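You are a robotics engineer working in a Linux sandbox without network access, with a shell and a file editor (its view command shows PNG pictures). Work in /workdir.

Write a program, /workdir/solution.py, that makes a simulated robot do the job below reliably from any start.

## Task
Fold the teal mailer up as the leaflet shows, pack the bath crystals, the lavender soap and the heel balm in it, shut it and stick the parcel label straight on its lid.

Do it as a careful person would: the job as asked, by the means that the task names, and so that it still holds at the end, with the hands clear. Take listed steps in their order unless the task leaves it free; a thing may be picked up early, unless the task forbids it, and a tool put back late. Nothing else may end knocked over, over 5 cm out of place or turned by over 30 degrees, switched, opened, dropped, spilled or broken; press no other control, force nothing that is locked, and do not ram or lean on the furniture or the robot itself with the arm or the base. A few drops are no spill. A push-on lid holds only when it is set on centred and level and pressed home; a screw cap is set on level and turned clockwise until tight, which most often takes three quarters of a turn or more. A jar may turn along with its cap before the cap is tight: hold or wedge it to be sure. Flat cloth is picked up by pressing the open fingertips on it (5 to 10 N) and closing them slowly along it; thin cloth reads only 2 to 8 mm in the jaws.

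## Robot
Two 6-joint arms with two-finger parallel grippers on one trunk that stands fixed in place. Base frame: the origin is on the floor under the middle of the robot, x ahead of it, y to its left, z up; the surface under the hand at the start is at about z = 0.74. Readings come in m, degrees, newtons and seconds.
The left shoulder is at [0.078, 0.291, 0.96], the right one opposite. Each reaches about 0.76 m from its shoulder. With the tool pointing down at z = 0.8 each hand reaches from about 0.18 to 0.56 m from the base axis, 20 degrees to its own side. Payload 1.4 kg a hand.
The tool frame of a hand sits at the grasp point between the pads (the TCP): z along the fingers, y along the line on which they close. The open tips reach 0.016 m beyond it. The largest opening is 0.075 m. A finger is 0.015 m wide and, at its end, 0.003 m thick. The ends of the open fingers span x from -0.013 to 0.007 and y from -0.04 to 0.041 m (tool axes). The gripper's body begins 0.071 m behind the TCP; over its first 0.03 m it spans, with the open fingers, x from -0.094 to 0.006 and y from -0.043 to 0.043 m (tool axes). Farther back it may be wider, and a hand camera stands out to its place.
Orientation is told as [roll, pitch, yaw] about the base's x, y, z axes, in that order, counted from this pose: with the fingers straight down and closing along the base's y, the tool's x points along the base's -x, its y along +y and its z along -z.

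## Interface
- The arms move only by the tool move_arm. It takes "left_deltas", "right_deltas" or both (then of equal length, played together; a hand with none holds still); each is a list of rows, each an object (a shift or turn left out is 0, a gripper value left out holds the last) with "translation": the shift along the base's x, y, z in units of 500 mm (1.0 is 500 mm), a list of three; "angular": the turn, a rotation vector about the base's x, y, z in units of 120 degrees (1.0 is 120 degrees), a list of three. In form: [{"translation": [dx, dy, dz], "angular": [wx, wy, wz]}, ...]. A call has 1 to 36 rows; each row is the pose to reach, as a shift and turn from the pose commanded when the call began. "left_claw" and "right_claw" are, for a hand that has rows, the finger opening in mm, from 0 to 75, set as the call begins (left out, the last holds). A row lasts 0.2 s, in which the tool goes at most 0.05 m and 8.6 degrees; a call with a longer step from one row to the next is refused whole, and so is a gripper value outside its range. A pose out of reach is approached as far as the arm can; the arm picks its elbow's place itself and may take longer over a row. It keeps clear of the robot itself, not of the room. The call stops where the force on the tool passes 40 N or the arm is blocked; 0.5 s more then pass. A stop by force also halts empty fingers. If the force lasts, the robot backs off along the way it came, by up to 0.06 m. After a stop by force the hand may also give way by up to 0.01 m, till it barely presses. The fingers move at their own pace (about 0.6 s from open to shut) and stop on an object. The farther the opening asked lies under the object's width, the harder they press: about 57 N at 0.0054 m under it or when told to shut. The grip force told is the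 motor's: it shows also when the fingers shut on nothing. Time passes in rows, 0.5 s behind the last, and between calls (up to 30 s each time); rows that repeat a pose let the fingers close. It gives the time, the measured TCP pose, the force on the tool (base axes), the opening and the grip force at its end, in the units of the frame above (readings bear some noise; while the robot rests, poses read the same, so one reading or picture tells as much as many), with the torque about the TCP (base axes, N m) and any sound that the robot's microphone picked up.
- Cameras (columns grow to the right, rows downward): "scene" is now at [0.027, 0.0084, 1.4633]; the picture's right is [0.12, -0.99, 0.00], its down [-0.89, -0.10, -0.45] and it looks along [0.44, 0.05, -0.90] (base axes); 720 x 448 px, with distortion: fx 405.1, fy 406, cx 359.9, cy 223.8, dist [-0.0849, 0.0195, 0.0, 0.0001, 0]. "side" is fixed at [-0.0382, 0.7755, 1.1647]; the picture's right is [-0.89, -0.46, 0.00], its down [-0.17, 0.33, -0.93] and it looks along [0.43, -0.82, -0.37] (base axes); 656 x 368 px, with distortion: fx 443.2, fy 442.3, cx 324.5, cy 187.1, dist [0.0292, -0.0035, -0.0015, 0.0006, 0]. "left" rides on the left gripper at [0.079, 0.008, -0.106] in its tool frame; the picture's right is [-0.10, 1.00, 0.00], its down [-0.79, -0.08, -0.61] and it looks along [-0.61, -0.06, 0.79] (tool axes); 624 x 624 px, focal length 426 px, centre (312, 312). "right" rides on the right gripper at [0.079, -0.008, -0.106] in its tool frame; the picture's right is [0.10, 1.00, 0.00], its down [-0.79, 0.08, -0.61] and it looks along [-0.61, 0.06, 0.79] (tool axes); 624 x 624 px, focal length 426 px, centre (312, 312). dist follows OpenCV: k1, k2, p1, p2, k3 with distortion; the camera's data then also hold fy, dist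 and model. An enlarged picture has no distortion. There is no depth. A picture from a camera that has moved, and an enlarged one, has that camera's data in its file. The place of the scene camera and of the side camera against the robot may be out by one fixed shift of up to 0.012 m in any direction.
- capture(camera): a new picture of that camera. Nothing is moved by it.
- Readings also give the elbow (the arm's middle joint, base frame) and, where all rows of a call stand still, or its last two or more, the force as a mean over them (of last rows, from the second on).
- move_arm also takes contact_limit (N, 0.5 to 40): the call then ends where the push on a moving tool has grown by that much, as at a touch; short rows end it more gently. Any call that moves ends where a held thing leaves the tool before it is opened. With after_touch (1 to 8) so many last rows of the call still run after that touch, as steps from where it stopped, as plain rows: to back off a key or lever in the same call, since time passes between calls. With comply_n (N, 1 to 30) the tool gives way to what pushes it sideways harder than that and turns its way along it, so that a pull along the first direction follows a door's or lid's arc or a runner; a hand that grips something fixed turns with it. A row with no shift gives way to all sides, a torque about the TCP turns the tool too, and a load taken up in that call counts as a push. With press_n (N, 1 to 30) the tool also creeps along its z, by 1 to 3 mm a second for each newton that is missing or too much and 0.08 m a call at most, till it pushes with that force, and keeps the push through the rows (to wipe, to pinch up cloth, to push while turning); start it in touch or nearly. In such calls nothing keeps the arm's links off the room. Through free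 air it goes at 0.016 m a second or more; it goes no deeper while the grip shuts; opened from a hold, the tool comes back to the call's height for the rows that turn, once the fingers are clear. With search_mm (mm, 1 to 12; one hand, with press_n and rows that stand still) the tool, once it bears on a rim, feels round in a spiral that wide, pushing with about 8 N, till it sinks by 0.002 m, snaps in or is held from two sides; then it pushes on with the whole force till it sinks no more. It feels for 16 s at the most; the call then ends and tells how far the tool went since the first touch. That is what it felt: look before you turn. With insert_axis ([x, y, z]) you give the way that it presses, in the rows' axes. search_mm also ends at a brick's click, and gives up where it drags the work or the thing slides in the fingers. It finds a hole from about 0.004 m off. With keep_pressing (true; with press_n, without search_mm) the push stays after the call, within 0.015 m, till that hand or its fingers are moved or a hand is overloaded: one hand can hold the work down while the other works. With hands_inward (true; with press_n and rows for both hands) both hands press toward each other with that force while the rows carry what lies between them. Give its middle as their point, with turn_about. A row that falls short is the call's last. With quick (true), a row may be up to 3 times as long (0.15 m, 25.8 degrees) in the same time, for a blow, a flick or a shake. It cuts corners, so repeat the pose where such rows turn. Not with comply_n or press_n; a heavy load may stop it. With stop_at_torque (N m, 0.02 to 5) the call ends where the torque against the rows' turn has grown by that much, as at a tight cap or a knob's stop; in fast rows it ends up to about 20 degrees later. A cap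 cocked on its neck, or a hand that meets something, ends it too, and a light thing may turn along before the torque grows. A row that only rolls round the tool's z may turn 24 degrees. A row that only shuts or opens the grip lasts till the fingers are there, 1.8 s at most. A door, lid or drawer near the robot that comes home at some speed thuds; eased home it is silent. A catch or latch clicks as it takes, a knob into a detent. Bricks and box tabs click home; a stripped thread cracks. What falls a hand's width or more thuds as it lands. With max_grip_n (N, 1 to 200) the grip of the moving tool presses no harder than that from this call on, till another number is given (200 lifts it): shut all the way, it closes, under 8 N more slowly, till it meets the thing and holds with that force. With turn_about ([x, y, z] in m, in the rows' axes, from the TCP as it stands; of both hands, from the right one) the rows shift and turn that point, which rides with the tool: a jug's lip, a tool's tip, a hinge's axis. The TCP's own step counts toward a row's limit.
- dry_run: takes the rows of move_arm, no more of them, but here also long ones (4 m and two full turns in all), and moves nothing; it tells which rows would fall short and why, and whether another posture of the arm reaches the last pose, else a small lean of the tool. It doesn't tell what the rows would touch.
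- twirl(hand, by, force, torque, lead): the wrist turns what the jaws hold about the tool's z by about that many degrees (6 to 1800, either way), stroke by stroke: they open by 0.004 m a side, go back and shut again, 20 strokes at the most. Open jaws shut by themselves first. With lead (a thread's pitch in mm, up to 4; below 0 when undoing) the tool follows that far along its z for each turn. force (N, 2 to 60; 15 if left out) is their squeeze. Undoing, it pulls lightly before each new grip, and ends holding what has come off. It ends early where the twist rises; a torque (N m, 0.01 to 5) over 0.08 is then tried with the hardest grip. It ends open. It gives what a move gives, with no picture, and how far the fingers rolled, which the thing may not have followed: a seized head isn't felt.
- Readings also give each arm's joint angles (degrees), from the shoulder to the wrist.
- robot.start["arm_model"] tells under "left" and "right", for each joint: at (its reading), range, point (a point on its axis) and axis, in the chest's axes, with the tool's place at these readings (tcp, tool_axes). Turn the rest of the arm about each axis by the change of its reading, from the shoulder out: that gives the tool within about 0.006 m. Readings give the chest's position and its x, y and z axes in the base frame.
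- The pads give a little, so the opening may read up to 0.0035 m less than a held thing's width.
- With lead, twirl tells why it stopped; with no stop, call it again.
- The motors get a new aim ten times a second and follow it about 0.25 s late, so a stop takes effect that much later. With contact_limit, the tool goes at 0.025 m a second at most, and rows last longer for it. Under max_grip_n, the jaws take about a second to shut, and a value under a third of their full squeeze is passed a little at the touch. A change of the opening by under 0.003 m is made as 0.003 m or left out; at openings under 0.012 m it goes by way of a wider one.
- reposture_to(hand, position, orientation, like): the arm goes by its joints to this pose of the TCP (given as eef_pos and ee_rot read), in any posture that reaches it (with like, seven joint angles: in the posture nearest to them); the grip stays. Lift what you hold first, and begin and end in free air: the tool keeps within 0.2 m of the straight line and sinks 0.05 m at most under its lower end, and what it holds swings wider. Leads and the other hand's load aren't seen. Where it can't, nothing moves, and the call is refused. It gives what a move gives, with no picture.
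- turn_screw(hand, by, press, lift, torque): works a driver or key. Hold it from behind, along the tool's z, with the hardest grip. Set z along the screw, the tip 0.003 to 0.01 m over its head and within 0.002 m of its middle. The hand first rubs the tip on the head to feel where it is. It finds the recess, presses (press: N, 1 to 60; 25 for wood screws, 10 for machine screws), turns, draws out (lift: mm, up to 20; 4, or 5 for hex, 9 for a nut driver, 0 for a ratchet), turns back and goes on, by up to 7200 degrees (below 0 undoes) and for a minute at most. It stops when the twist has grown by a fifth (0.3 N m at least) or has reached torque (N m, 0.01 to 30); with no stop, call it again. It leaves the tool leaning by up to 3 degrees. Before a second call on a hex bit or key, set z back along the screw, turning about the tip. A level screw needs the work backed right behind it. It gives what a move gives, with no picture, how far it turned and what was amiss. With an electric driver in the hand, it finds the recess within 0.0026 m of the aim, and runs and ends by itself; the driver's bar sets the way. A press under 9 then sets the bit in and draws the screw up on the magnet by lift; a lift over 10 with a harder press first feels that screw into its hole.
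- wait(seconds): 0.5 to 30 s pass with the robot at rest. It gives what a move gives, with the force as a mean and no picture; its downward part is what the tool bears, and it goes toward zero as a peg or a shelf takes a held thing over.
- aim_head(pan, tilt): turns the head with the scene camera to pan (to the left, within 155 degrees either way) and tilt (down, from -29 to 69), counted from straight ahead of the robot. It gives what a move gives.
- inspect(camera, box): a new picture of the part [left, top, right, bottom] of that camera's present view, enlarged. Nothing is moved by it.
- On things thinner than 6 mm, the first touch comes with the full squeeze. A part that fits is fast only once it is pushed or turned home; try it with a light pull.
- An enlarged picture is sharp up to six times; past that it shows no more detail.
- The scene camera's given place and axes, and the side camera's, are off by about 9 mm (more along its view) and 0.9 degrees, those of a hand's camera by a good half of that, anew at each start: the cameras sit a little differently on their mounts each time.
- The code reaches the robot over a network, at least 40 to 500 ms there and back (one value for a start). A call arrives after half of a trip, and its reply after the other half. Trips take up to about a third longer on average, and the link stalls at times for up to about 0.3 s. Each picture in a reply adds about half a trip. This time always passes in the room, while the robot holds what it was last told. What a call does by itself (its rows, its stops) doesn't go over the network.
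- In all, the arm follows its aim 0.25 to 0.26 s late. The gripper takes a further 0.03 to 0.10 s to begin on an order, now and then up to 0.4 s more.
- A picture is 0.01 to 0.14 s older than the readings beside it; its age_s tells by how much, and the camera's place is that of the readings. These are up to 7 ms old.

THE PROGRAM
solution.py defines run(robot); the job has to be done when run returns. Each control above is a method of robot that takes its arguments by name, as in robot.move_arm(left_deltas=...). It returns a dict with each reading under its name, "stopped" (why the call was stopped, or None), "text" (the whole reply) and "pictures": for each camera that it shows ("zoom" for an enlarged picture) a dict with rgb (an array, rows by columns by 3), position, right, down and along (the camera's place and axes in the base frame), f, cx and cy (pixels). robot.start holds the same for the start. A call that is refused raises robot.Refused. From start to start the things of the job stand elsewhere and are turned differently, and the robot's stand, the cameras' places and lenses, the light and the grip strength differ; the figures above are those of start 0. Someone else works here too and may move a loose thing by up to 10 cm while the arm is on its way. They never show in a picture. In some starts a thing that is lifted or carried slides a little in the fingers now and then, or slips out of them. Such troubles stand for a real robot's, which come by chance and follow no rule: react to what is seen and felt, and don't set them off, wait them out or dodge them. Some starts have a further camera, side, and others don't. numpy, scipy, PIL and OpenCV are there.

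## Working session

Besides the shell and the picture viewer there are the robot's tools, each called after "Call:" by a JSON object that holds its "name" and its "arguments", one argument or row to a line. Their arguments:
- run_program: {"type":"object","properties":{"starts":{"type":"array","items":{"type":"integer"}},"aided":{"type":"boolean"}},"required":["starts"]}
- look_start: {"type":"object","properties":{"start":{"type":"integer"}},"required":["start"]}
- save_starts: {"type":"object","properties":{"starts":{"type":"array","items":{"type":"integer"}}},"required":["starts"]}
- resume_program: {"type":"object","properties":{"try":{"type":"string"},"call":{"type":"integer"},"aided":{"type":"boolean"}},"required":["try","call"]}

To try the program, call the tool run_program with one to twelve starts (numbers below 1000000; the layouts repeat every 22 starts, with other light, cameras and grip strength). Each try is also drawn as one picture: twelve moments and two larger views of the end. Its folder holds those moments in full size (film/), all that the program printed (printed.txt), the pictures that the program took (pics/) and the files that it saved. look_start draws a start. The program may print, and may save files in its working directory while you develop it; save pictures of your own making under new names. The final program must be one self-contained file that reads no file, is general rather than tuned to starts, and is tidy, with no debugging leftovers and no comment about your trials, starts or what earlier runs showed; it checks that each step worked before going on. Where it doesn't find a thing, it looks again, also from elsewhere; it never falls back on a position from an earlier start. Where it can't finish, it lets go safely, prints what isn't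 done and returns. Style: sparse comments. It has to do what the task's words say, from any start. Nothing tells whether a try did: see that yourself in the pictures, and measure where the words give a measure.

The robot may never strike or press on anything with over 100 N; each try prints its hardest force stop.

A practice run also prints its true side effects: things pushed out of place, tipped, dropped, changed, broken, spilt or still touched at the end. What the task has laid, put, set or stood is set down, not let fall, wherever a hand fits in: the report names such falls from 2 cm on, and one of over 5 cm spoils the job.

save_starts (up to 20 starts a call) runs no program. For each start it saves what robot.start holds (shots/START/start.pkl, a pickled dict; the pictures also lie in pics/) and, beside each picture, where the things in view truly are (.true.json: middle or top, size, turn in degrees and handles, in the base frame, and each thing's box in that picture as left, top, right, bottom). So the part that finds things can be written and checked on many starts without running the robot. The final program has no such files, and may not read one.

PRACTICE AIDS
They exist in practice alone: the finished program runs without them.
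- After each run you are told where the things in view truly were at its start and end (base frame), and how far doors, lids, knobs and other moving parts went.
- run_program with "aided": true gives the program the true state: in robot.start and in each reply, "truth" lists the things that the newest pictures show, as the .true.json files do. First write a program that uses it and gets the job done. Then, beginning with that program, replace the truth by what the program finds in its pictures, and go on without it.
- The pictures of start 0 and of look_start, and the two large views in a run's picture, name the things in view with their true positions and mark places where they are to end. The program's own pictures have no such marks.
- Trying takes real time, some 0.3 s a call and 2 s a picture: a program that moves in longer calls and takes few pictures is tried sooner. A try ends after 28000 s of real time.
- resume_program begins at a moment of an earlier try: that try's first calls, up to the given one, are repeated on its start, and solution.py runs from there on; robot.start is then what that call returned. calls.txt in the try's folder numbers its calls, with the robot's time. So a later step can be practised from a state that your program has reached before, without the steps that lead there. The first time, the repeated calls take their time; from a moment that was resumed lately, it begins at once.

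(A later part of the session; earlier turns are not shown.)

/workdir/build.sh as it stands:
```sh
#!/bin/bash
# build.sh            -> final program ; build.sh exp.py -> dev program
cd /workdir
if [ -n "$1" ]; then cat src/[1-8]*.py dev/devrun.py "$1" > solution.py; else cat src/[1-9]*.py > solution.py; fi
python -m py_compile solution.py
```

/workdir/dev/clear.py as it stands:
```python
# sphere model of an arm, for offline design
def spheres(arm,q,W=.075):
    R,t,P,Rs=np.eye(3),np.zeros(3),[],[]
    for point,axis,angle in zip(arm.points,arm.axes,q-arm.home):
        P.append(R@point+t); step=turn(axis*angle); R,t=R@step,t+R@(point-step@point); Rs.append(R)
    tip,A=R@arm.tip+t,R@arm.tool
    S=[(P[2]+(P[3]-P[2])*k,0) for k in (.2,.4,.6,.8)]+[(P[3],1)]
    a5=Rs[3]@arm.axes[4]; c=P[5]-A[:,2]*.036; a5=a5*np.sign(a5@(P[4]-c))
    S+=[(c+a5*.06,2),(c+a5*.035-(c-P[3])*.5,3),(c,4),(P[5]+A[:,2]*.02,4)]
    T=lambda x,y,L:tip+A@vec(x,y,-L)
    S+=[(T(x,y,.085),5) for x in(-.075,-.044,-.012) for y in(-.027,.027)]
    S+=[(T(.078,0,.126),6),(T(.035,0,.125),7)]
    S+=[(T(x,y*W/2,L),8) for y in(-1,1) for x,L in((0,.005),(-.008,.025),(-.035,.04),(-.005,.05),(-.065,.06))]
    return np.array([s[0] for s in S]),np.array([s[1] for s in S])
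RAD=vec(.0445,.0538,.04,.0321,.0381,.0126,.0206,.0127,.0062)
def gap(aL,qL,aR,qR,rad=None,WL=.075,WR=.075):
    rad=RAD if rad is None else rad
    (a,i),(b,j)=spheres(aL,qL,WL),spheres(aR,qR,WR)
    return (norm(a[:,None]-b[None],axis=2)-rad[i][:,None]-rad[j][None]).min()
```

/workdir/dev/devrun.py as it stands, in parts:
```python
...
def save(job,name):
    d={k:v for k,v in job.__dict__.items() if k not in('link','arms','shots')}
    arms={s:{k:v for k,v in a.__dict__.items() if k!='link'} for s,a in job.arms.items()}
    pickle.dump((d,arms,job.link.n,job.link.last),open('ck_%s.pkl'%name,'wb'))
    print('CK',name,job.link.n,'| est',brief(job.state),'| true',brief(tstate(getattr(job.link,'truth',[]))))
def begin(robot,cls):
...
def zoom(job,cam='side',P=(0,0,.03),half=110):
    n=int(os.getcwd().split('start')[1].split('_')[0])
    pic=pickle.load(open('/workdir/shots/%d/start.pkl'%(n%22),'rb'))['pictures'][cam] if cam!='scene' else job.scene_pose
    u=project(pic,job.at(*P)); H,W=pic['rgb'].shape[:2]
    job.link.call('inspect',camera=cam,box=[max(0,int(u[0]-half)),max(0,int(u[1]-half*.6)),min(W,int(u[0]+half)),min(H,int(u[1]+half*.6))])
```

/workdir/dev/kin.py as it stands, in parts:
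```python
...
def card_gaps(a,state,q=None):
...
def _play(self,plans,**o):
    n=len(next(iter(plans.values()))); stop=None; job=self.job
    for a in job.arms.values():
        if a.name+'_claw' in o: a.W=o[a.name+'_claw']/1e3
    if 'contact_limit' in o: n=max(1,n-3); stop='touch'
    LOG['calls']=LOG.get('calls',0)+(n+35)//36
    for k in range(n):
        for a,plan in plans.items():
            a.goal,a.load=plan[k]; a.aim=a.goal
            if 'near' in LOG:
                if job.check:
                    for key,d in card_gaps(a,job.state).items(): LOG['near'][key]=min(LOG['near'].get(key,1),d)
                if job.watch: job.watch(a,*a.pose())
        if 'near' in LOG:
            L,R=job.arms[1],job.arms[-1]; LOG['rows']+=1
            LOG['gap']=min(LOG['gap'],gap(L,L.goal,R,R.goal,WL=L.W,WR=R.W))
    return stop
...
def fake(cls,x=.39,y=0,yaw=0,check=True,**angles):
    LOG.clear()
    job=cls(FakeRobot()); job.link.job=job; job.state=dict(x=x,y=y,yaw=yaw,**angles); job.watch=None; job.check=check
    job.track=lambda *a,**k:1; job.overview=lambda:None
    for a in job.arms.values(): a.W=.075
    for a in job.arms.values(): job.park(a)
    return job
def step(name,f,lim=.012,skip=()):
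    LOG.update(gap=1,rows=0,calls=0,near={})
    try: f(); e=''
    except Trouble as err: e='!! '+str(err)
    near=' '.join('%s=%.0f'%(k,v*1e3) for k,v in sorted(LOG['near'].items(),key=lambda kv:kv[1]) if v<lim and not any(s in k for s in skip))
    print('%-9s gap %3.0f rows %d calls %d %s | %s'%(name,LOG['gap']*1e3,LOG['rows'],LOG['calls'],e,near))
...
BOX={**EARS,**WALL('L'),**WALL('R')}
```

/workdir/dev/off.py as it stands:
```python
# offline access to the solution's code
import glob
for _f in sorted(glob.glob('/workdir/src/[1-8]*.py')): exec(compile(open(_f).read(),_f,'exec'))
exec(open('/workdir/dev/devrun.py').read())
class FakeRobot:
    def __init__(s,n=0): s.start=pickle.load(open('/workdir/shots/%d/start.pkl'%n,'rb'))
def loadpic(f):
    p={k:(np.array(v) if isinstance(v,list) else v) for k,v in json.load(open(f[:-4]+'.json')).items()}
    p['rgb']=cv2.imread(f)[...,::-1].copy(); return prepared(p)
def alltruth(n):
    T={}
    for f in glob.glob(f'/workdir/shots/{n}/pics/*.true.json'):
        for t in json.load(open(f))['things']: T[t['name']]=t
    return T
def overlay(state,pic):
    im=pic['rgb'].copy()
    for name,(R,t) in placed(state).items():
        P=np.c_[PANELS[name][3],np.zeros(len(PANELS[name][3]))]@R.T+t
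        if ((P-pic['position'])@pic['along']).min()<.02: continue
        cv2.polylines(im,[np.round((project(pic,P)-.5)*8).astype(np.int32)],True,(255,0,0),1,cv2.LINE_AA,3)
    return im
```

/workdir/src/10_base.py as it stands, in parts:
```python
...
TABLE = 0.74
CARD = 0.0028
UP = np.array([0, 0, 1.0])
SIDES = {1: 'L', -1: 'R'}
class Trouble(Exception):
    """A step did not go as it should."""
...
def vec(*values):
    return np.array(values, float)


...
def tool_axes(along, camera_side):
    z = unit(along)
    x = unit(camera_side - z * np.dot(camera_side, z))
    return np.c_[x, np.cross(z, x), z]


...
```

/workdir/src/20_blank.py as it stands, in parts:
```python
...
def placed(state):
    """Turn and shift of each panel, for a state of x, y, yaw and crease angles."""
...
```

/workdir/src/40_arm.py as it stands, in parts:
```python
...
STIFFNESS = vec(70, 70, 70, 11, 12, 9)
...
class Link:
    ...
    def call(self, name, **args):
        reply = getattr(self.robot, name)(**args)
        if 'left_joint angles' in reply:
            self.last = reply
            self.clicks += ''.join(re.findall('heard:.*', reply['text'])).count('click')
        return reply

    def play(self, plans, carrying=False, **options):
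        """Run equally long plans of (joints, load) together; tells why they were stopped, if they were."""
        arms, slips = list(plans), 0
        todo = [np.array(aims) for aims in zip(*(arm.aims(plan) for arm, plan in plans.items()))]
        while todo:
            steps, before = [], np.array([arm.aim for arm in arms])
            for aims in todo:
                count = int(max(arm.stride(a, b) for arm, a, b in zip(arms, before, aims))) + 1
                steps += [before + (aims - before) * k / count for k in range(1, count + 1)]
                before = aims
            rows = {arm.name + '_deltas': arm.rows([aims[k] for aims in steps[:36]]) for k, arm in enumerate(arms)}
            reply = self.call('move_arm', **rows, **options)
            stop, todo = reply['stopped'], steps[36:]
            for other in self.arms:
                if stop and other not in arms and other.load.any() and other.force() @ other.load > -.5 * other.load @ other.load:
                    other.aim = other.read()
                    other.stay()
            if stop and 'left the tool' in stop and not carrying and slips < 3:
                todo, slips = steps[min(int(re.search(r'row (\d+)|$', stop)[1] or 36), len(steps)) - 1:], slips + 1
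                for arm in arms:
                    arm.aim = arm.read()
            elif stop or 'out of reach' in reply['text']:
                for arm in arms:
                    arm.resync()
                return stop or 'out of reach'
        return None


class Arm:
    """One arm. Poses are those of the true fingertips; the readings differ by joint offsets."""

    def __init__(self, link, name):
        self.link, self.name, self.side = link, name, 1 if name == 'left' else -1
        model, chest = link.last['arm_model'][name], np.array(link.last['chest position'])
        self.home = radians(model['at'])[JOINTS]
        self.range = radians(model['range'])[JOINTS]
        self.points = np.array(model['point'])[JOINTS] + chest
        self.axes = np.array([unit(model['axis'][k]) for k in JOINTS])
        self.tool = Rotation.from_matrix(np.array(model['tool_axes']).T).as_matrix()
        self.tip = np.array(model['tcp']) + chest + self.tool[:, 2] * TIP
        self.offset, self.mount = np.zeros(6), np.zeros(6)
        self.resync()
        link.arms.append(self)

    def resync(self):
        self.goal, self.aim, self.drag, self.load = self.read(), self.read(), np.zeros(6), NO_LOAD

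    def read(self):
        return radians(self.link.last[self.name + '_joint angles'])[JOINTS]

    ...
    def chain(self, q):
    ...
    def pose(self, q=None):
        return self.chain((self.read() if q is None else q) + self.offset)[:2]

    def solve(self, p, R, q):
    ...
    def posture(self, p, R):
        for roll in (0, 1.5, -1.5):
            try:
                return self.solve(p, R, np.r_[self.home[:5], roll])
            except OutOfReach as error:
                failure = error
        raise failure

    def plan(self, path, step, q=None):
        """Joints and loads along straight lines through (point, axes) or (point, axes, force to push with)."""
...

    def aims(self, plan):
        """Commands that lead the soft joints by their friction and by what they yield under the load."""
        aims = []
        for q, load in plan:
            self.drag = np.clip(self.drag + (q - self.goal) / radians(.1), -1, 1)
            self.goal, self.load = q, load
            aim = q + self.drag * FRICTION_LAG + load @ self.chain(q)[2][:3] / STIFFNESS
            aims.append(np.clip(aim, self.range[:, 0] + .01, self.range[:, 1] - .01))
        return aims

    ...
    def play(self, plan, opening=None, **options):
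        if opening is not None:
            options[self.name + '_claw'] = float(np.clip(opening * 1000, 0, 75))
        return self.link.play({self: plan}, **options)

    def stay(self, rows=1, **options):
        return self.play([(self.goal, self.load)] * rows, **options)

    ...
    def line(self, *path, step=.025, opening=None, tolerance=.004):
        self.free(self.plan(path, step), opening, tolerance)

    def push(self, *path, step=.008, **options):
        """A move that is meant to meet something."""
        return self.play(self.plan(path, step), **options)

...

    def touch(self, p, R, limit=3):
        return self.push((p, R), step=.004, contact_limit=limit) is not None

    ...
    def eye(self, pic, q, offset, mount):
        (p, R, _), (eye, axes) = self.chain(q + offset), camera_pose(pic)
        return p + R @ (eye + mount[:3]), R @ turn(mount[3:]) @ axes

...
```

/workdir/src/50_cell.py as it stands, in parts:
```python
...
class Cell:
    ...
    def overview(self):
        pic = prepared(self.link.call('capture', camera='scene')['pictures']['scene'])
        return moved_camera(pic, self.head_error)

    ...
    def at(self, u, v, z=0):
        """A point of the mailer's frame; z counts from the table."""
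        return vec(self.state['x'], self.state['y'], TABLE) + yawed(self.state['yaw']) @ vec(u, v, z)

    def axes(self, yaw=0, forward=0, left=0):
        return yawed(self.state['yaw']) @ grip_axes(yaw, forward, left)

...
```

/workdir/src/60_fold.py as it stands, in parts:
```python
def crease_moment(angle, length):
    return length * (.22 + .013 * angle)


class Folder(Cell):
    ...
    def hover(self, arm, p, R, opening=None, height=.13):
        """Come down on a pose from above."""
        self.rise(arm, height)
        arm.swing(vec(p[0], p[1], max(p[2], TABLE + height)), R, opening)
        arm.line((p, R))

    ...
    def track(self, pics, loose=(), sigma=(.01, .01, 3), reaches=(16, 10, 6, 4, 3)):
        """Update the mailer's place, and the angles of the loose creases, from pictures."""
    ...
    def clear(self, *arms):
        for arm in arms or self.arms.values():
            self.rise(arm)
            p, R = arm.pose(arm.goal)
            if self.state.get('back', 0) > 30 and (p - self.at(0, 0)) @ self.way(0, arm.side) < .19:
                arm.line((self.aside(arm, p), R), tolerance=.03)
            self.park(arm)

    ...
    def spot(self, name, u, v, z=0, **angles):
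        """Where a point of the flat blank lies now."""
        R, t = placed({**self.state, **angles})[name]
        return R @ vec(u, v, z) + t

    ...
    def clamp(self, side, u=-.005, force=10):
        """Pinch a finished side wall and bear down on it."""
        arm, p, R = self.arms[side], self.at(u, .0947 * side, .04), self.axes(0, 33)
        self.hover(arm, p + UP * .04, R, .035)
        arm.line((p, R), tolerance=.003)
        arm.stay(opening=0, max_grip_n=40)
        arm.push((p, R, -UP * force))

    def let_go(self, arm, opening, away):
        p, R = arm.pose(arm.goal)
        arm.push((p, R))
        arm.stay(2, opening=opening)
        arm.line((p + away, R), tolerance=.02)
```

```bash
cd /workdir; cat > dev/t.py <<'E'
exec(open('/workdir/dev/kin.py').read())
def pinch(job,name,point,along,camera,**angles):
    R,t=placed({**job.state,**angles})[name]
    return R@vec(*point,0)+t, tool_axes(R@vec(*along,0),R@vec(*camera,0))
for X,Y in((.364,.021),(.39,0)):
  for side in(1,-1):
    for lam in(20,30,45,60,75):
      for cam in(1,-1):
        job=fake(Folder,X,Y,0,**BOX); a=job.arms[side]; a.W=.003
        al=(-cos(radians(lam)),-side*sin(radians(lam))); c=(-cam*sin(radians(lam)),cam*side*cos(radians(lam)))
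        out=[]
        for phi in(0,-20,-35):
            try: q=a.posture(*pinch(job,'tuck',(.272,.062*side),al,c))
            except OutOfReach: out.append('x'); continue
            best=0
            for th in range(5,171,5):
                ang=dict(tuck=th,lid=phi*min(1,th/100))
                try: q=a.solve(*pinch(job,'tuck',(.272,.062*side),al,c,**ang),q)
                except OutOfReach: break
                best=th; g=card_gaps(a,{**job.state,**ang},q); qq=q
                m=min((v,k) for k,v in g.items() if 'finger/tuck' not in k)
                if m[0]<.003: break
            out.append('%d %s=%.0f %s'%(best,m[1],m[0]*1e3,np.round(degrees(qq)).astype(int)))
        print(X,side,lam,cam,' | '.join(out))
E
python dev/t.py
```

```text
0.364 1 20 1 80 lfinger/lid=56 [ 54  17 160 -76 123 -80] | 100 lfinger/lid=54 [ 47  22 154 -76 116 -82] | 115 lfinger/lid=48 [ 43  28 150 -78 113 -83]
0.364 1 20 -1 75 lfinger/lid=50 [ 33   6 167 -69 102  98] | 100 lfinger/wingL=47 [ 28  22 161 -83  98  95] | 115 lfinger/wingL=41 [ 25  29 155 -84  95  94]
0.364 1 30 1 80 lfinger/lid=53 [ 48  16 165 -82 107 -82] | 100 lfinger/lid=51 [ 41  22 159 -81 100 -83] | 115 lfinger/lid=45 [ 37  28 154 -83  97 -84]
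0.364 1 30 -1 75 lfinger/lid=44 [ 24  10 166 -73  83  96] | 100 lfinger/wingL=40 [ 21  24 159 -85  80  94] | 115 lfinger/wingL=35 [ 19  31 153 -85  79  93]
0.364 1 45 1 75 lfinger/lid=48 [ 35   8 167 -74  79 -81] | 95 lfinger/lid=47 [ 30  16 160 -76  74 -83] | 110 lfinger/lid=42 [ 27  22 155 -76  71 -83]
0.364 1 45 -1 75 lfinger/lid=35 [ 14  18 161 -76  58  94] | 100 lfinger/wingL=25 [ 12  29 152 -83  57  92] | 115 lfinger/wingL=18 [ 11  35 146 -82  56  92]
0.364 1 60 1 75 lfinger/lid=42 [ 22  13 166 -79  51 -83] | 95 lfinger/lid=41 [ 19  21 158 -79  48 -84] | 110 lfinger/lid=36 [ 17  27 151 -78  46 -84]
0.364 1 60 -1 80 lfinger/wingL=13 [  8  29 152 -83  38  92] | 100 lfinger/wingL=7 [  7  34 143 -78  37  92] | 120 lfinger/wingL=4 [  6  43 135 -84  36  91]
0.364 1 75 1 75 lfinger/lid=35 [ 12  21 159 -82  27 -83] | 95 lfinger/wingL=34 [ 11  27 151 -79  25 -84] | 115 lbody/wingL=27 [ 10  36 144 -84  25 -86]
0.364 1 75 -1 50 lfinger/wingL=2 [  5  26 136 -42  19 100] | 50 lfinger/wingL=2 [  5  28 128 -27  18 102] | 50 lfinger/wingL=2 [  5  31 121 -16  18 102]
0.364 -1 20 1 85 rfinger/lid=56 [ 59  29 152 -85 129 -84] | 105 rfinger/lid=52 [ 53  33 147 -84 123 -85] | 120 rfinger/lid=45 [ 49  38 142 -85 119 -86]
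0.364 -1 20 -1 0 rfinger/lid=45 [ 49  38 142 -85 119 -86] | 5 rfinger/lid=50 [ 24  22  87  59  73 115] | 115 rfinger/wingR=41 [ 33  30 150 -81 103  96]
0.364 -1 30 1 80 rfinger/lid=53 [ 54  19 157 -77 113 -81] | 100 rfinger/lid=51 [ 48  24 152 -77 107 -82] | 115 rfinger/lid=45 [ 44  30 147 -78 103 -83]
0.364 -1 30 -1 80 rfinger/lid=44 [ 34  21 162 -84  93  96] | 100 rfinger/wingR=40 [ 29  26 155 -82  89  95] | 115 rfinger/wingR=35 [ 27  32 149 -82  86  94]
0.364 -1 45 1 75 rfinger/lid=48 [ 43  12 161 -72  87 -80] | 100 rfinger/lid=46 [ 38  25 155 -83  82 -84] | 115 rfinger/lid=40 [ 35  31 150 -84  79 -84]
0.364 -1 45 -1 75 rfinger/lid=35 [ 23  19 157 -76  67  96] | 100 rfinger/wingR=25 [ 20  30 150 -82  65  94] | 115 rfinger/wingR=18 [ 19  36 143 -81  63  94]
0.364 -1 60 1 75 rfinger/lid=42 [ 31  16 161 -79  61 -81] | 95 rfinger/lid=41 [ 27  23 154 -78  57 -82] | 110 rfinger/lid=36 [ 25  28 148 -77  54 -82]
0.364 -1 60 -1 80 rfinger/wingR=13 [ 16  30 150 -83  46  94] | 100 rfinger/wingR=7 [ 14  35 141 -79  44  94] | 120 rfinger/wingR=4 [ 13  43 134 -83  43  92]
0.364 -1 75 1 75 rfinger/lid=35 [ 21  23 156 -83  36 -81] | 95 rfinger/wingR=34 [ 19  29 148 -80  34 -82] | 115 rbody/wingR=27 [ 17  37 142 -84  32 -84]
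0.364 -1 75 -1 x | x | x
0.39 1 20 1 80 lfinger/lid=56 [ 52  21 152 -72 121 -81] | 105 lfinger/lid=52 [ 47  33 147 -84 116 -86] | 120 lfinger/lid=45 [ 43  38 142 -85 113 -86]
0.39 1 20 -1 80 lfinger/lid=50 [ 34  19 161 -80 104  96] | 100 lfinger/wingL=47 [ 29  25 153 -78  99  95] | 115 lfinger/wingL=41 [ 27  31 147 -79  97  95]
0.39 1 30 1 80 lfinger/lid=53 [ 46  20 157 -78 106 -82] | 100 lfinger/lid=51 [ 41  25 151 -77 100 -83] | 115 lfinger/lid=45 [ 38  31 146 -78  97 -84]
0.39 1 30 -1 80 lfinger/lid=44 [ 26  22 160 -83  86  94] | 100 lfinger/wingL=40 [ 23  27 151 -80  83  94] | 115 lfinger/wingL=35 [ 21  33 145 -79  81  94]
0.39 1 45 1 80 lfinger/lid=48 [ 36  20 161 -84  80 -84] | 100 lfinger/lid=46 [ 31  26 153 -81  76 -85] | 115 lfinger/lid=40 [ 28  32 147 -82  73 -85]
0.39 1 45 -1 80 lfinger/wingL=33 [ 17  26 154 -82  62  93] | 100 lfinger/wingL=25 [ 15  31 145 -78  60  93] | 115 lfinger/wingL=18 [ 14  37 139 -77  58  93]
0.39 1 60 1 75 lfinger/lid=42 [ 24  17 158 -76  54 -82] | 100 lfinger/lid=40 [ 21  28 151 -83  51 -85] | 115 lfinger/lid=34 [ 19  34 144 -82  49 -86]
0.39 1 60 -1 80 lfinger/wingL=13 [ 11  32 145 -79  41  93] | 105 lfinger/wingL=5 [ 10  40 135 -81  40  91] | 120 lfinger/wingL=4 [  9  45 128 -79  39  91]
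0.39 1 75 1 75 lfinger/lid=35 [ 15  24 152 -79  30 -82] | 100 lfinger/wingL=33 [ 14  33 144 -81  28 -85] | 115 lbody/wingL=27 [ 13  39 137 -80  27 -85]
0.39 1 75 -1 x | x | x
0.39 -1 20 1 80 rfinger/lid=56 [ 52  21 152 -72 121 -81] | 105 rfinger/lid=52 [ 47  33 147 -84 116 -86] | 120 rfinger/lid=45 [ 43  38 142 -85 113 -86]
0.39 -1 20 -1 80 rfinger/lid=50 [ 34  19 161 -80 104  96] | 100 rfinger/wingR=47 [ 29  25 153 -78  99  95] | 115 rfinger/wingR=41 [ 27  31 147 -79  97  95]
0.39 -1 30 1 80 rfinger/lid=53 [ 46  20 157 -78 106 -82] | 100 rfinger/lid=51 [ 41  25 151 -77 100 -83] | 115 rfinger/lid=45 [ 38  31 146 -78  97 -84]
0.39 -1 30 -1 80 rfinger/lid=44 [ 26  22 160 -83  86  94] | 100 rfinger/wingR=40 [ 23  27 151 -80  83  94] | 115 rfinger/wingR=35 [ 21  33 145 -79  81  94]
0.39 -1 45 1 80 rfinger/lid=48 [ 36  20 161 -84  80 -84] | 100 rfinger/lid=46 [ 31  26 153 -81  76 -85] | 115 rfinger/lid=40 [ 28  32 147 -82  73 -85]
0.39 -1 45 -1 80 rfinger/wingR=33 [ 17  26 154 -82  62  93] | 100 rfinger/wingR=25 [ 15  31 145 -78  60  93] | 115 rfinger/wingR=18 [ 14  37 139 -77  58  93]
0.39 -1 60 1 75 rfinger/lid=42 [ 24  17 158 -76  54 -82] | 100 rfinger/lid=40 [ 21  28 151 -83  51 -85] | 115 rfinger/lid=34 [ 19  34 144 -82  49 -86]
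0.39 -1 60 -1 80 rfinger/wingR=13 [ 11  32 145 -79  41  93] | 105 rfinger/wingR=5 [ 10  40 135 -81  40  91] | 120 rfinger/wingR=4 [  9  45 128 -79  39  91]
0.39 -1 75 1 75 rfinger/lid=35 [ 15  24 152 -79  30 -82] | 100 rfinger/wingR=33 [ 14  33 143 -81  28 -85] | 115 rbody/wingR=27 [ 13  39 137 -80  27 -85]
0.39 -1 75 -1 x | x | x<string>:20: RuntimeWarning: invalid value encountered in divide
```

```bash
cd /workdir
cat > dev/t.py <<'E'
exec(open('/workdir/dev/kin.py').read())
def pinch(job,name,point,along,camera,**angles):
    R,t=placed({**job.state,**angles})[name]
    return R@vec(*point,0)+t, tool_axes(R@vec(*along,0),R@vec(*camera,0))
for X,Y in((.364,.021),(.39,.06)):
  for side in(1,-1):
    for lam in(25,35,45):
        job=fake(Folder,X,Y,0,**BOX); a=job.arms[side]; b=job.arms[-side]; a.W=b.W=.003; name='wing'+SIDES[side]
        holds={}
        for key,(p,R) in {'side':(job.at(-.035,-.0947*side,.042),job.axes(0,25)),'side0':(job.at(.0,-.0947*side,.042),job.axes(0,25)),
                          'front':(job.at(-.059,-.065*side,.042),job.axes(90*side,0,40*side)),'front2':(job.at(-.059,-.055*side,.042),job.axes(-90*side,0,45*side))}.items():
            try: holds[key]=b.posture(p,R)
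            except OutOfReach: pass
        al=(-cos(radians(lam)),-side*sin(radians(lam))); c=(0,side)
        P=(.198,.128*side); out=[]
        try: q=a.posture(*pinch(job,name,P,al,c,**{name:20}))
        except OutOfReach: print(X,side,lam,'x'); continue
        for th in range(20,151,10):
            ang={name:th}
            try: q=a.solve(*pinch(job,name,P,al,c,**ang),q)
            except OutOfReach: out.append('%d X'%th); break
            g=card_gaps(a,{**job.state,**ang},q)
            m=min((v,k) for k,v in g.items() if 'finger/'+name not in k)
            if th in(20,90,130,150): out.append('%d %s=%.0f j7=%.0f '%(th,m[1],m[0]*1e3,degrees(q[5]))+','.join('%.0f'%(1e3*(gap(a,q,b,h,WL=.003,WR=.003))) for h in holds.values()))
        print(X,side,lam,list(holds),' | '.join(out))
E
python dev/t.py
```

```text
0.364 1 25 ['side', 'side0', 'front'] 20 lfinger/tuck=6 j7=-48 102,94,157 | 90 lfinger/tuck=5 j7=31 67,67,117 | 130 lbody/tuck=-0 j7=77 -5,23,48 | 150 lfinger/tuck=-0 j7=100 -35,-22,4
0.364 1 35 ['side', 'side0', 'front'] 20 lfinger/tuck=18 j7=-49 116,111,174 | 90 lfinger/tuck=11 j7=32 67,66,112 | 130 lfinger/tuck=2 j7=82 6,2,24 | 150 lfinger/tuck=-0 j7=106 -17,-19,5
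0.364 1 45 ['side', 'side0', 'front'] 20 lfinger/tuck=36 j7=-50 132,129,186 | 90 lfinger/tuck=24 j7=31 65,66,109 | 130 lfinger/tuck=13 j7=87 -16,-23,3 | 150 lfinger/tuck=0 j7=113 -32,-32,-11
0.364 -1 25 ['side', 'side0', 'front', 'front2'] 20 rfinger/tuck=6 j7=-42 105,98,161,173 | 90 rfinger/tuck=5 j7=37 72,71,117,129 | 130 rbody/tuck=-0 j7=82 1,23,48,38 | 150 rfinger/tuck=-0 j7=104 -34,-19,9,19
0.364 -1 35 ['side', 'side0', 'front', 'front2'] 20 rfinger/tuck=18 j7=-42 120,115,176,188 | 90 rfinger/tuck=11 j7=37 67,70,112,124 | 130 rfinger/tuck=2 j7=87 9,-2,24,25 | 150 rfinger/tuck=-0 j7=110 -17,-19,5,-2
0.364 -1 45 ['side', 'side0', 'front', 'front2'] 20 rfinger/tuck=36 j7=-42 136,133,186,202 | 90 rfinger/tuck=24 j7=36 63,71,109,120 | 130 rfinger/tuck=13 j7=92 -24,-27,3,22 | 150 X
0.39 1 25 ['side', 'side0', 'front'] 20 lfinger/tuck=6 j7=-55 101,93,156 | 90 lfinger/tuck=5 j7=24 66,66,117 | 130 lbody/tuck=-0 j7=70 -6,23,48 | 150 lfinger/tuck=-0 j7=92 -35,-24,3
0.39 1 35 ['side', 'side0', 'front'] 20 lfinger/tuck=19 j7=-57 116,110,172 | 90 lfinger/tuck=11 j7=24 65,65,112 | 130 lfinger/tuck=2 j7=73 5,10,24 | 150 lfinger/tuck=-0 j7=98 -17,-19,4
0.39 1 45 ['side', 'side0', 'front'] 20 lfinger/tuck=36 j7=-58 131,128,186 | 90 lfinger/tuck=24 j7=23 64,65,109 | 130 lfinger/tuck=13 j7=77 -6,-14,3 | 150 lfinger/tuck=0 j7=105 -32,-29,-11
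0.39 -1 25 ['side', 'side0', 'front', 'front2'] 20 rfinger/tuck=6 j7=-38 110,105,161,173 | 90 rfinger/tuck=5 j7=38 79,73,117,129 | 130 rbody/tuck=-0 j7=84 10,23,48,38 | 150 X
0.39 -1 35 ['side', 'side0', 'front', 'front2'] 20 rfinger/tuck=19 j7=-39 126,122,176,188 | 90 rfinger/tuck=11 j7=39 70,74,112,124 | 130 rfinger/tuck=2 j7=88 8,-1,24,25 | 140 X
0.39 -1 45 ['side', 'side0', 'front', 'front2'] 20 rfinger/tuck=36 j7=-38 142,141,186,202 | 90 rfinger/tuck=24 j7=38 67,70,109,120 | 130 rfinger/tuck=13 j7=93 -25,-26,3,22 | 140 X<string>:20: RuntimeWarning: invalid value encountered in divide
```

```bash
cd /workdir; cat > dev/t.py <<'E'
exec(open('/workdir/dev/kin.py').read())
np.seterr(all='ignore')
def pinch(job,name,point,along,camera,**angles):
    R,t=placed({**job.state,**angles})[name]
    return R@vec(*point,0)+t, tool_axes(R@vec(*along,0),R@vec(*camera,0))
for X,Y in((.364,.021),(.39,.06)):
  for side in(1,-1):
    for lam in(35,45):
        job=fake(Folder,X,Y,0,**BOX); a=job.arms[side]; b=job.arms[-side]; a.W=b.W=.003; name='wing'+SIDES[side]
        holds={}
        H={}
        for l2 in (30,45,60):
            H['t%d'%l2]=pinch(job,'tuck',(.268,-.058*side),(-cos(radians(l2)),side*sin(radians(l2))),(-sin(radians(l2)),-side*cos(radians(l2))))
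        H['top']=(job.at(0,-.075*side,.066),job.axes(90*side,0,48*side))
        H['top2']=(job.at(0,-.09*side,.066),job.axes(-90*side,0,60*side))
        for key,(p,R) in H.items():
            try: holds[key]=b.posture(p,R)
            except OutOfReach: pass
        al=(-cos(radians(lam)),-side*sin(radians(lam))); c=(0,side)
        P=(.198,.128*side); out=[]
        q=a.posture(*pinch(job,name,P,al,c,**{name:20}))
        for th in range(20,151,5):
            ang={name:th}
            try: q=a.solve(*pinch(job,name,P,al,c,**ang),q)
            except OutOfReach: out.append('%d X'%th); break
            g=card_gaps(a,{**job.state,**ang},q)
            m=min((v,k) for k,v in g.items() if 'finger/'+name not in k)
            if th in(90,110,130,145): out.append('%d %.0f: '%(th,m[0]*1e3)+','.join('%.0f'%(1e3*(gap(a,q,b,h,WL=.003,WR=.003))) for h in holds.values()))
        print(X,side,lam,list(holds),' | '.join(out))
E
python dev/t.py
```

```text
0.364 1 35 ['t30', 't45', 't60', 'top', 'top2'] 90 11: 50,77,105,128,184 | 110 11: 7,32,60,105,160 | 130 2: -35,-9,19,48,113 | 145 1: -36,-26,-6,6,70
0.364 1 45 ['t30', 't45', 't60', 'top', 'top2'] 90 24: 67,91,117,126,183 | 110 18: 21,39,62,97,146 | 130 13: -10,-5,11,46,96 | 145 1: -30,-27,-12,-2,68
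0.364 -1 35 ['t30', 't45', 't60', 'top', 'top2'] 90 11: 47,73,101,128,184 | 110 11: 5,29,57,105,155 | 130 2: -34,-11,16,48,113 | 145 1: -35,-27,-7,6,70
0.364 -1 45 ['t30', 't45', 't60', 'top', 'top2'] 90 24: 65,88,114,126,183 | 110 18: 22,38,60,93,141 | 130 13: -8,-1,12,46,91 | 145 X
0.39 1 35 ['t30', 't45', 't60', 'top'] 90 11: 56,83,111,128 | 110 11: 12,38,66,105 | 130 2: -32,-5,24,48 | 145 1: -38,-22,-1,6
0.39 1 45 ['t30', 't45', 't60', 'top'] 90 24: 72,96,118,126 | 110 18: 23,43,67,97 | 130 13: -16,-8,11,46 | 145 1: -39,-29,-15,-2
0.39 -1 35 ['t30', 't45', 't60', 'top', 'top2'] 90 11: 46,72,100,128,184 | 110 11: 5,29,56,101,154 | 130 2: -33,-11,16,48,113 | 145 X
0.39 -1 45 ['t30', 't45', 't60', 'top', 'top2'] 90 24: 65,88,113,126,183 | 110 18: 22,38,60,88,141 | 130 13: -8,-1,12,41,91 | 140 X
```

```bash
cd /workdir; python - <<'E'
import re
s=open('src/40_arm.py').read()
s=s.replace('''        """Run equally long plans of (joints, load) together; tells why they were stopped, if they were."""
        arms, slips = list(plans), 0
        todo = [np.array(aims) for aims in zip(*(arm.aims(plan) for arm, plan in plans.items()))]
''','''        """Run plans of (joints, load) together; tells why they were stopped, if they were."""
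        arms, slips, length = list(plans), 0, max(map(len, plans.values()))
        todo = [np.array(aims) for aims in zip(*(arm.aims(arm.stretched(plan, length)) for arm, plan in plans.items()))]
''')
s=s.replace('''        return None


class Arm:''','''        return None

    def push(self, paths, step=.008, opening=None, **options):
        """A move that is meant to meet something."""
        if opening is not None:
            options.update({arm.name + '_claw': float(np.clip(opening * 1000, 0, 75)) for arm in paths})
        return self.play({arm: arm.plan(path, step) for arm, path in paths.items()}, **options)

    def follow(self, courses, most=12, gain=.7):
        """Work along (point, axes, load, frame[, opening]) stops; the load that was missing turns on with the frame."""
        extra = {arm: np.zeros(3) for arm in courses}
        for stops in zip(*courses.values()):
            paths = {arm: [(p, R, load + frame @ extra[arm])] for arm, (p, R, load, frame, *_) in zip(courses, stops)}
            stop = self.push(paths, opening=(*stops[0], None)[4])
            if stop:
                raise Trouble(f'the arm was stopped: {stop}')
            for arm, (p, _, _, frame, *_) in zip(courses, stops):
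                J = arm.chain(arm.goal)[2][:3]
                extra[arm] += gain * frame.T @ np.linalg.solve(J / STIFFNESS @ J.T + 1e-3 * np.eye(3), p - arm.pose()[0])
                extra[arm] *= min(1, most / (norm(extra[arm]) + 1e-9))


class Arm:''')
a=s.index('    def push(self, *path'); b=s.index('    def touch(')
s=s[:a]+'''    def push(self, *path, **options):
        return self.link.push({self: path}, **options)

    def follow(self, stops, most=12):
        self.link.follow({self: stops}, most)

'''+s[b:]
s=s.replace('''    def aims(self, plan):''','''    def stretched(self, plan, length):
        table = np.array([np.r_[q, load] for q, load in [(self.goal, self.load), *plan]])
        at = np.linspace(0, len(plan), length + 1)[1:]
        table = np.array([np.interp(at, range(len(table)), column) for column in table.T]).T
        return [(row[:6], row[6:]) for row in table]

    def aims(self, plan):''')
open('src/40_arm.py','w').write(s)
s=open('dev/kin.py').read()
s=s.replace("n=len(next(iter(plans.values()))); stop=None","n=max(map(len,plans.values())); plans={a:a.stretched(p,n) for a,p in plans.items()}; stop=None")
open('dev/kin.py','w').write(s)
E
cat > src/70_shut.py <<'E'


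class Shutter(Folder):
    def grasp(self, name, u, v, lean, **angles):
        """Fingertips at a point of a flap, pointing toward the box and leaning in from the side by this angle."""
        R, t = placed({**self.state, **angles})[name]
        outward, lean = vec(0, np.sign(v), 0), radians(lean)
        return R @ vec(u, v, 0) + t, tool_axes(R @ (vec(-cos(lean), 0, 0) - outward * sin(lean)), R @ outward)

    def pinch(self, arm, p, R, opening=.04, depth=.05, grip=60):
        self.hover(arm, p - R[:, 2] * depth, R, opening, p[2] - TABLE + .04)
        arm.line((p, R), tolerance=.003)
        if grip:
            arm.stay(opening=0, max_grip_n=grip)

    def fold_tuck(self, side, peak=128, dwell=25):
        """Pinch the tuck and turn it over while the lid leans back."""
        arm, tuck, lid = self.arms[side], self.state.get('tuck', 0), self.state.get('lid', 0)

        def hand(angle, lid, share=0):
            frame = placed({**self.state, 'lid': lid})['lid'][0]
            force = share * (crease_moment(angle, .164) + crease_moment(abs(lid), .175)) / .1135
            return *self.grasp('tuck', .27, .055 * side, 30, tuck=angle, lid=lid), -frame[:, 2] * force, frame

        self.pinch(arm, *hand(tuck, lid)[:2])
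        arm.follow([hand(tuck + (peak - tuck) * k, lid + (78 - peak - lid) * k, 1) for k in np.linspace(0, 1, 7)[1:]], 4)
        self.link.call('wait', seconds=dwell)
        rest = peak - 56
        arm.push(hand(rest, 78 - peak, .3)[:3], hand(rest, -20)[:3], hand(rest, 78 - rest)[:3], hand(rest, -12)[:3], step=.012)
        self.let_go(arm, .04, -arm.pose()[1][:, 2] * .05)
        self.state.update(tuck=rest, lid=-15)

    def lower_lid(self, end=57):
        """Both hands fold the wings in and bring the lid down until the side walls hold them."""
        lid = self.state.get('lid', 0)

        def pinched(side, angle):
            return self.grasp('wing' + SIDES[side], .2, .126 * side, 45, **{'wing' + SIDES[side]: angle})

        def pressed(side, angle, lid, down=0, opening=.024):
            name = 'wing' + SIDES[side]
            frame = placed({**self.state, 'lid': lid, name: angle})[name][0]
            R = self.grasp(name, .2, .126 * side, 45, lid=self.state['lid'] + (lid - self.state['lid']) * .3, **{name: 50})[1]
            tip = self.spot(name, .2, .126 * side, -CARD, lid=lid, **{name: angle})
            load = frame[:, 2] * crease_moment(angle, .104) / .039 - UP * down
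            return tip + R[:, 1] * np.sign(R[:, 1] @ frame[:, 2]) * opening / 2, R, load, frame, opening

        for side, arm in self.arms.items():
            self.pinch(arm, *pinched(side, self.state.get('wing' + SIDES[side], 0)), grip=0)
        self.link.push({arm: [arm.pose(arm.goal)] for arm in self.arms.values()}, opening=0, max_grip_n=40)
        self.link.push({arm: [pinched(side, angle) for angle in range(10, 51, 10)] for side, arm in self.arms.items()})
        self.link.follow({arm: [pressed(side, angle, lid) for angle in (50, 65, 80, 90, 96)] +
                          [pressed(side, 96, angle, 1.5) for angle in np.linspace(lid, end, 8)[1:]]
                          for side, arm in self.arms.items()}, 3)
        self.link.push({arm: [pressed(side, 90, end)[:2]] for side, arm in self.arms.items()})
        self.link.push({arm: [(p - R[:, 2] * .07, R)] for arm in self.arms.values() for p, R in [arm.pose(arm.goal)]}, .015)
        self.state.update(lid=end, wingL=90, wingR=90)
E
cat > dev/t.py <<'E'
exec(open('/workdir/dev/kin.py').read())
np.seterr(all='ignore')
for X,Y in((.364,.021),(.39,.06),(.41,0)):
    job=fake(Shutter,X,Y,0,**BOX); L,R=job.arms[1],job.arms[-1]
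    step('clamp',lambda:job.clamp(-1))
    step('tuck',lambda:job.fold_tuck(1))
    step('clear',lambda:(job.let_go(R,.035,UP*.05),job.clear()))
    step('wings',lambda:job.lower_lid())
    step('clear',lambda:job.clear())
E
python dev/t.py
```

```text
clamp     gap 362 rows 26 calls 5  | rfinger/front earR=-1 rfinger/topR=-0 rfinger/outerR=1 rfinger/innerR=1 rfinger/tuck=9
tuck      gap  37 rows 71 calls 15  | lwrist/tuck=-3 lfinger/lid=-1 lfinger/wingL=-1 lfinger/tuck=-1 lbody/tuck=-1 lbody/wingL=6 lbody/lid=12
clear     gap  66 rows 55 calls 8  | rfinger/front earR=-1 rfinger/topR=-0 rfinger/outerR=1 rfinger/innerR=1 rfinger/tuck=5 rbody/tuck=10
wings     gap 1000 rows 0 calls 0 !! the left hand cannot reach [0.452 0.182 0.92 ] | 
clear     gap 579 rows 2 calls 2  | 
clamp     gap 333 rows 29 calls 5  | rfinger/front earR=-1 rfinger/topR=-0 rfinger/outerR=1 rfinger/innerR=1 rfinger/tuck=10
tuck      gap  36 rows 71 calls 15  | lwrist/tuck=-3 lfinger/lid=-1 lfinger/wingL=-1 lfinger/tuck=-1 lbody/tuck=-1 lbody/wingL=6 lbody/lid=12
clear     gap  65 rows 58 calls 8  | rfinger/front earR=-1 rfinger/topR=-0 rfinger/outerR=1 rfinger/innerR=1 rfinger/tuck=5 rbody/tuck=10
wings     gap 1000 rows 0 calls 0 !! the left hand cannot reach [0.478 0.221 0.92 ] | 
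clear     gap 579 rows 2 calls 2  | 
clamp     gap 398 rows 26 calls 5  | rfinger/front earR=-1 rfinger/topR=-0 rfinger/outerR=1 rfinger/innerR=1
tuck      gap  44 rows 71 calls 15  | lwrist/tuck=-3 lfinger/lid=-1 lfinger/wingL=-1 lfinger/tuck=-1 lbody/tuck=-1 lbody/wingL=6 lbody/lid=12
clear     gap  73 rows 55 calls 8  | rfinger/front earR=-1 rfinger/topR=-0 rfinger/outerR=1 rfinger/innerR=1 rfinger/tuck=5 rbody/tuck=10
wings     gap 1000 rows 0 calls 0 !! the left hand cannot reach [0.498 0.161 0.92 ] | 
clear     gap 579 rows 2 calls 2  | 
```

```bash
cd /workdir; python - <<'E'
s=open('src/70_shut.py').read()
s=s.replace("""            self.pinch(arm, *pinched(side, self.state.get('wing' + SIDES[side], 0)), grip=0)
        self.link.push({arm: [arm.pose(arm.goal)] for arm in self.arms.values()}, opening=0, max_grip_n=40)
        self.link.push({arm: [pinched(side, angle) for angle in range(10, 51, 10)] for side, arm in self.arms.items()})
""","""            self.pinch(arm, pinched(side, self.state.get('wing' + SIDES[side], 0) + 6)[0], pinched(side, 25)[1], .05, grip=0)
        self.link.push({arm: [pinched(side, 25)] for side, arm in self.arms.items()}, .004, 0, max_grip_n=40)
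        self.link.push({arm: [pinched(side, angle) for angle in (35, 45, 55)] for side, arm in self.arms.items()})
""").replace("**{name: 50})[1]","**{name: 55})[1]").replace("(50, 65, 80, 90, 96)","(55, 68, 80, 90, 96)")
open('src/70_shut.py','w').write(s)
E
python dev/t.py | grep wings
cat > dev/e.py <<'E'
RESUME='063_start0/ck_walls.pkl'
ONLY=['lid','tuck','wingL','wingR','back']
def run(robot):
    job=begin(robot,Shutter); L,R=job.arms[1],job.arms[-1]
    job.state.update({'front':90,'back':90,'front earL':90,'front earR':90,'back earL':90,'back earR':90})
    job.track([job.overview()],['lid','tuck','wingL','wingR'])
    job.clamp(-1)
    job.verbose=True
    job.fold_tuck(1)
    job.verbose=False
    job.clear(L)
    job.let_go(R,.035,UP*.05)
    job.clear()
    job.track([job.overview()],['lid','tuck','wingL','wingR'])
    zoom(job,'side',(0,0,.11),130)
    save(job,'tuck')
E
./build.sh dev/e.py
```

```text
wings     gap  91 rows 77 calls 22  | lfinger/tuck=0 rfinger/tuck=0 lfinger/wingL=12 rfinger/wingR=12
wings     gap  91 rows 76 calls 22  | lfinger/tuck=0 rfinger/tuck=0 lfinger/wingL=12 rfinger/wingR=12
wings     gap  91 rows 77 calls 22  | lfinger/tuck=0 rfinger/tuck=0 lfinger/wingL=12 rfinger/wingR=12
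```

Call:
{"name": "resume_program", "arguments": {
  "try": "063_start0",
  "call": 373,
  "aided": true
}}

```text
start 0: the program ran to its end; ended at 1000 s after 34 calls; force stops 0; side effects: none; picture: runs/064_start0/film.png
truly, at the start (base frame, m): teal mailer middle [0.345, 0.034, 0.741], turned -94.0 degrees; bath crystals middle [0.48, 0.276, 0.748], turned -140.0 degrees; teal mailer inside top [0.349, 0.034, 0.743], turned -94.0 degrees; lavender soap middle [0.407, 0.4, 0.748], turned 60.0 degrees; heel balm middle [0.299, -0.25, 0.748], turned -10.0 degrees; parcel label middle [0.506, -0.308, 0.815], turned -117.0 degrees; teal mailer right front ear middle [0.249, -0.081, 0.741], turned to -0.0 degrees (shut 90.0, open 0.0); teal mailer right outer wall middle [0.338, -0.096, 0.741], turned to -0.0 degrees (shut 90.0, open 0.0); teal mailer right wall top middle [0.335, -0.13, 0.741], turned to 0.0 degrees (shut 90.0, open 0.0); teal mailer front wall middle [0.255, 0.04, 0.741], turned to 0.0 degrees (shut 90.0, open 0.0); teal mailer left front ear middle [0.264, 0.161, 0.741], turned to -0.0 degrees (shut 90.0, open 0.0); teal mailer left outer wall middle [0.353, 0.164, 0.741], turned to -0.0 degrees (shut 90.0, open 0.0); teal mailer right inner wall middle [0.333, -0.165, 0.741], turned to 0.0 degrees (shut 90.0, open 0.0); teal mailer left wall top middle [0.356, 0.199, 0.741], turned to 0.0 degrees (shut 90.0, open 0.0); teal mailer left inner wall middle [0.358, 0.233, 0.741], turned to 0.0 degrees (shut 90.0, open 0.0); teal mailer right back ear middle [0.427, -0.092, 0.741], turned to 0.0 degrees (shut 90.0, open 0.0)
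truly, at the end (base frame, m): teal mailer middle [0.367, 0.02, 0.741], turned -88.0 degrees; bath crystals middle [0.48, 0.276, 0.748], turned -140.0 degrees; teal mailer inside top [0.371, 0.02, 0.743], turned -88.0 degrees; lavender soap middle [0.407, 0.4, 0.748], turned 60.0 degrees; heel balm middle [0.299, -0.25, 0.748], turned -10.0 degrees; parcel label middle [0.506, -0.308, 0.815], turned -117.0 degrees; teal mailer left lid wing middle [0.434, 0.132, 0.861], turned to 0.6 degrees (shut 90.0, open 0.0); label feeder middle [0.536, -0.324, 0.777], turned -117.0 degrees; teal mailer left wall top middle [0.364, 0.115, 0.805], turned to 79.4 degrees (shut 90.0, open 0.0); teal mailer left outer wall middle [0.364, 0.118, 0.773], turned to 89.7 degrees (shut 90.0, open 0.0); teal mailer left inner wall middle [0.364, 0.111, 0.775], turned to 99.9 degrees (shut 90.0, open 0.0); teal mailer right lid wing middle [0.441, -0.088, 0.861], turned to 1.1 degrees (shut 90.0, open 0.0); teal mailer right wall top middle [0.37, -0.075, 0.805], turned to 88.8 degrees (shut 90.0, open 0.0); teal mailer right front ear middle [0.337, -0.077, 0.772], turned to 89.6 degrees (shut 90.0, open 0.0); teal mailer right outer wall middle [0.37, -0.079, 0.773], turned to 89.6 degrees (shut 90.0, open 0.0); teal mailer right inner wall middle [0.37, -0.072, 0.774], turned to 90.6 degrees (shut 90.0, open 0.0)
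truly, parts that move: teal mailer right front ear turns from 90 (shut) to 0 (open) degrees: -0 at the start, -0 to 91.3 on the way, 89.6 at the end; teal mailer right outer wall turns from 90 (shut) to 0 (open) degrees: -0 at the start, -0 to 90.4 on the way, 89.6 at the end; teal mailer right wall top turns from 90 (shut) to 0 (open) degrees: 0 at the start, 0 to 98.7 on the way, 88.8 at the end; teal mailer front wall turns from 90 (shut) to 0 (open) degrees: 0 at the start, 0 to 89.4 on the way, 89.4 at the end; teal mailer left front ear turns from 90 (shut) to 0 (open) degrees: -0 at the start, -0 to -0 on the way, -0 at the end; teal mailer left outer wall turns from 90 (shut) to 0 (open) degrees: -0 at the start, -0 to 90.4 on the way, 89.7 at the end; teal mailer right inner wall turns from 90 (shut) to 0 (open) degrees: 0 at the start, 0 to 109.2 on the way, 90.6 at the end; teal mailer left wall top turns from 90 (shut) to 0 (open) degrees: 0 at the start, 0 to 79.9 on the way, 79.4 at the end
track (364,22,1.6) back=90 0.920
380 l -83,401,252 at -83,402,251 F-1,-0,-2 w74.8  (364,21,1.0) back=89
381 l 62,80,256 at 62,80,254 F-1,1,-1 w39.6  (364,21,1.0) back=89
382 l 62,80,256 at 64,80,255 F-3,1,-2 w39.6  (364,21,1.0) back=89
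383 l 61,55,212 at 63,54,215 F1,0,1 w39.6  (364,21,1.0) back=89
384 l 61,55,212 at 61,56,210 F2,-1,2 w39.6  (364,21,1.0) back=89
385 l 61,55,212 at 60,56,211 F2,0,-0 w2.2  (364,21,1.0) back=89
386 l 69,55,210 at 61,57,211 F0,-1,3 w2.2  (364,21,1.0) back=89 tuck=13
387 l 78,55,204 at 74,58,206 F-1,-1,4 w2.2  (365,21,1.0) lid=-7 tuck=35
388 l 86,55,194 at 87,55,197 F-1,1,3 w2.2  (365,21,1.0) lid=-15 tuck=59
389 l 95,55,180 at 97,56,183 F-3,1,5 w2.2  (366,21,1.0) back=84 lid=-24 tuck=82
390 l 103,55,164 at 105,56,166 F-1,2,5 w2.2  (366,21,1.0) back=85 lid=-33 tuck=104
391 l 112,55,145 at 113,56,146 F1,-2,6 w2.2  (366,21,1.0) back=86 lid=-44 tuck=126
393 l 53,55,193 at 51,57,195 F-1,2,-0 w2.0  (365,21,1.0) lid=-13 tuck=73
394 l 53,55,193 at 52,57,195 F1,0,0 w2.0  (365,21,1.0) lid=-13 tuck=73
395 l 53,55,193 at 52,57,195 F0,0,-0 w40.0  (365,21,1.0) lid=-13 tuck=73
396 l 15,80,214 at 14,81,216 F1,-0,0 w40.0  (365,21,1.0) back=91 tuck=73
track (367,20,2.5) back=90 lid=-11 tuck=73 0.925
CK tuck 407 | est (367,20,2.5) back=90 lid=-11 tuck=73 | true (367,20,2.0)
```

```bash
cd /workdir
cat > dev/e.py <<'E'
RESUME='064_start0/ck_tuck.pkl'
ONLY=['lid','tuck','wingL','wingR']
def run(robot):
    job=begin(robot,Shutter); L,R=job.arms[1],job.arms[-1]
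    job.verbose=True
    job.lower_lid()
    job.verbose=False
    zoom(job,'side',(0,0,.09),110)
    job.clear()
    job.track([job.overview()],['lid','tuck','wingL','wingR'])
    zoom(job,'side',(0,0,.09),110)
    save(job,'low')
E
./build.sh dev/e.py
```

```text
(no output)
```

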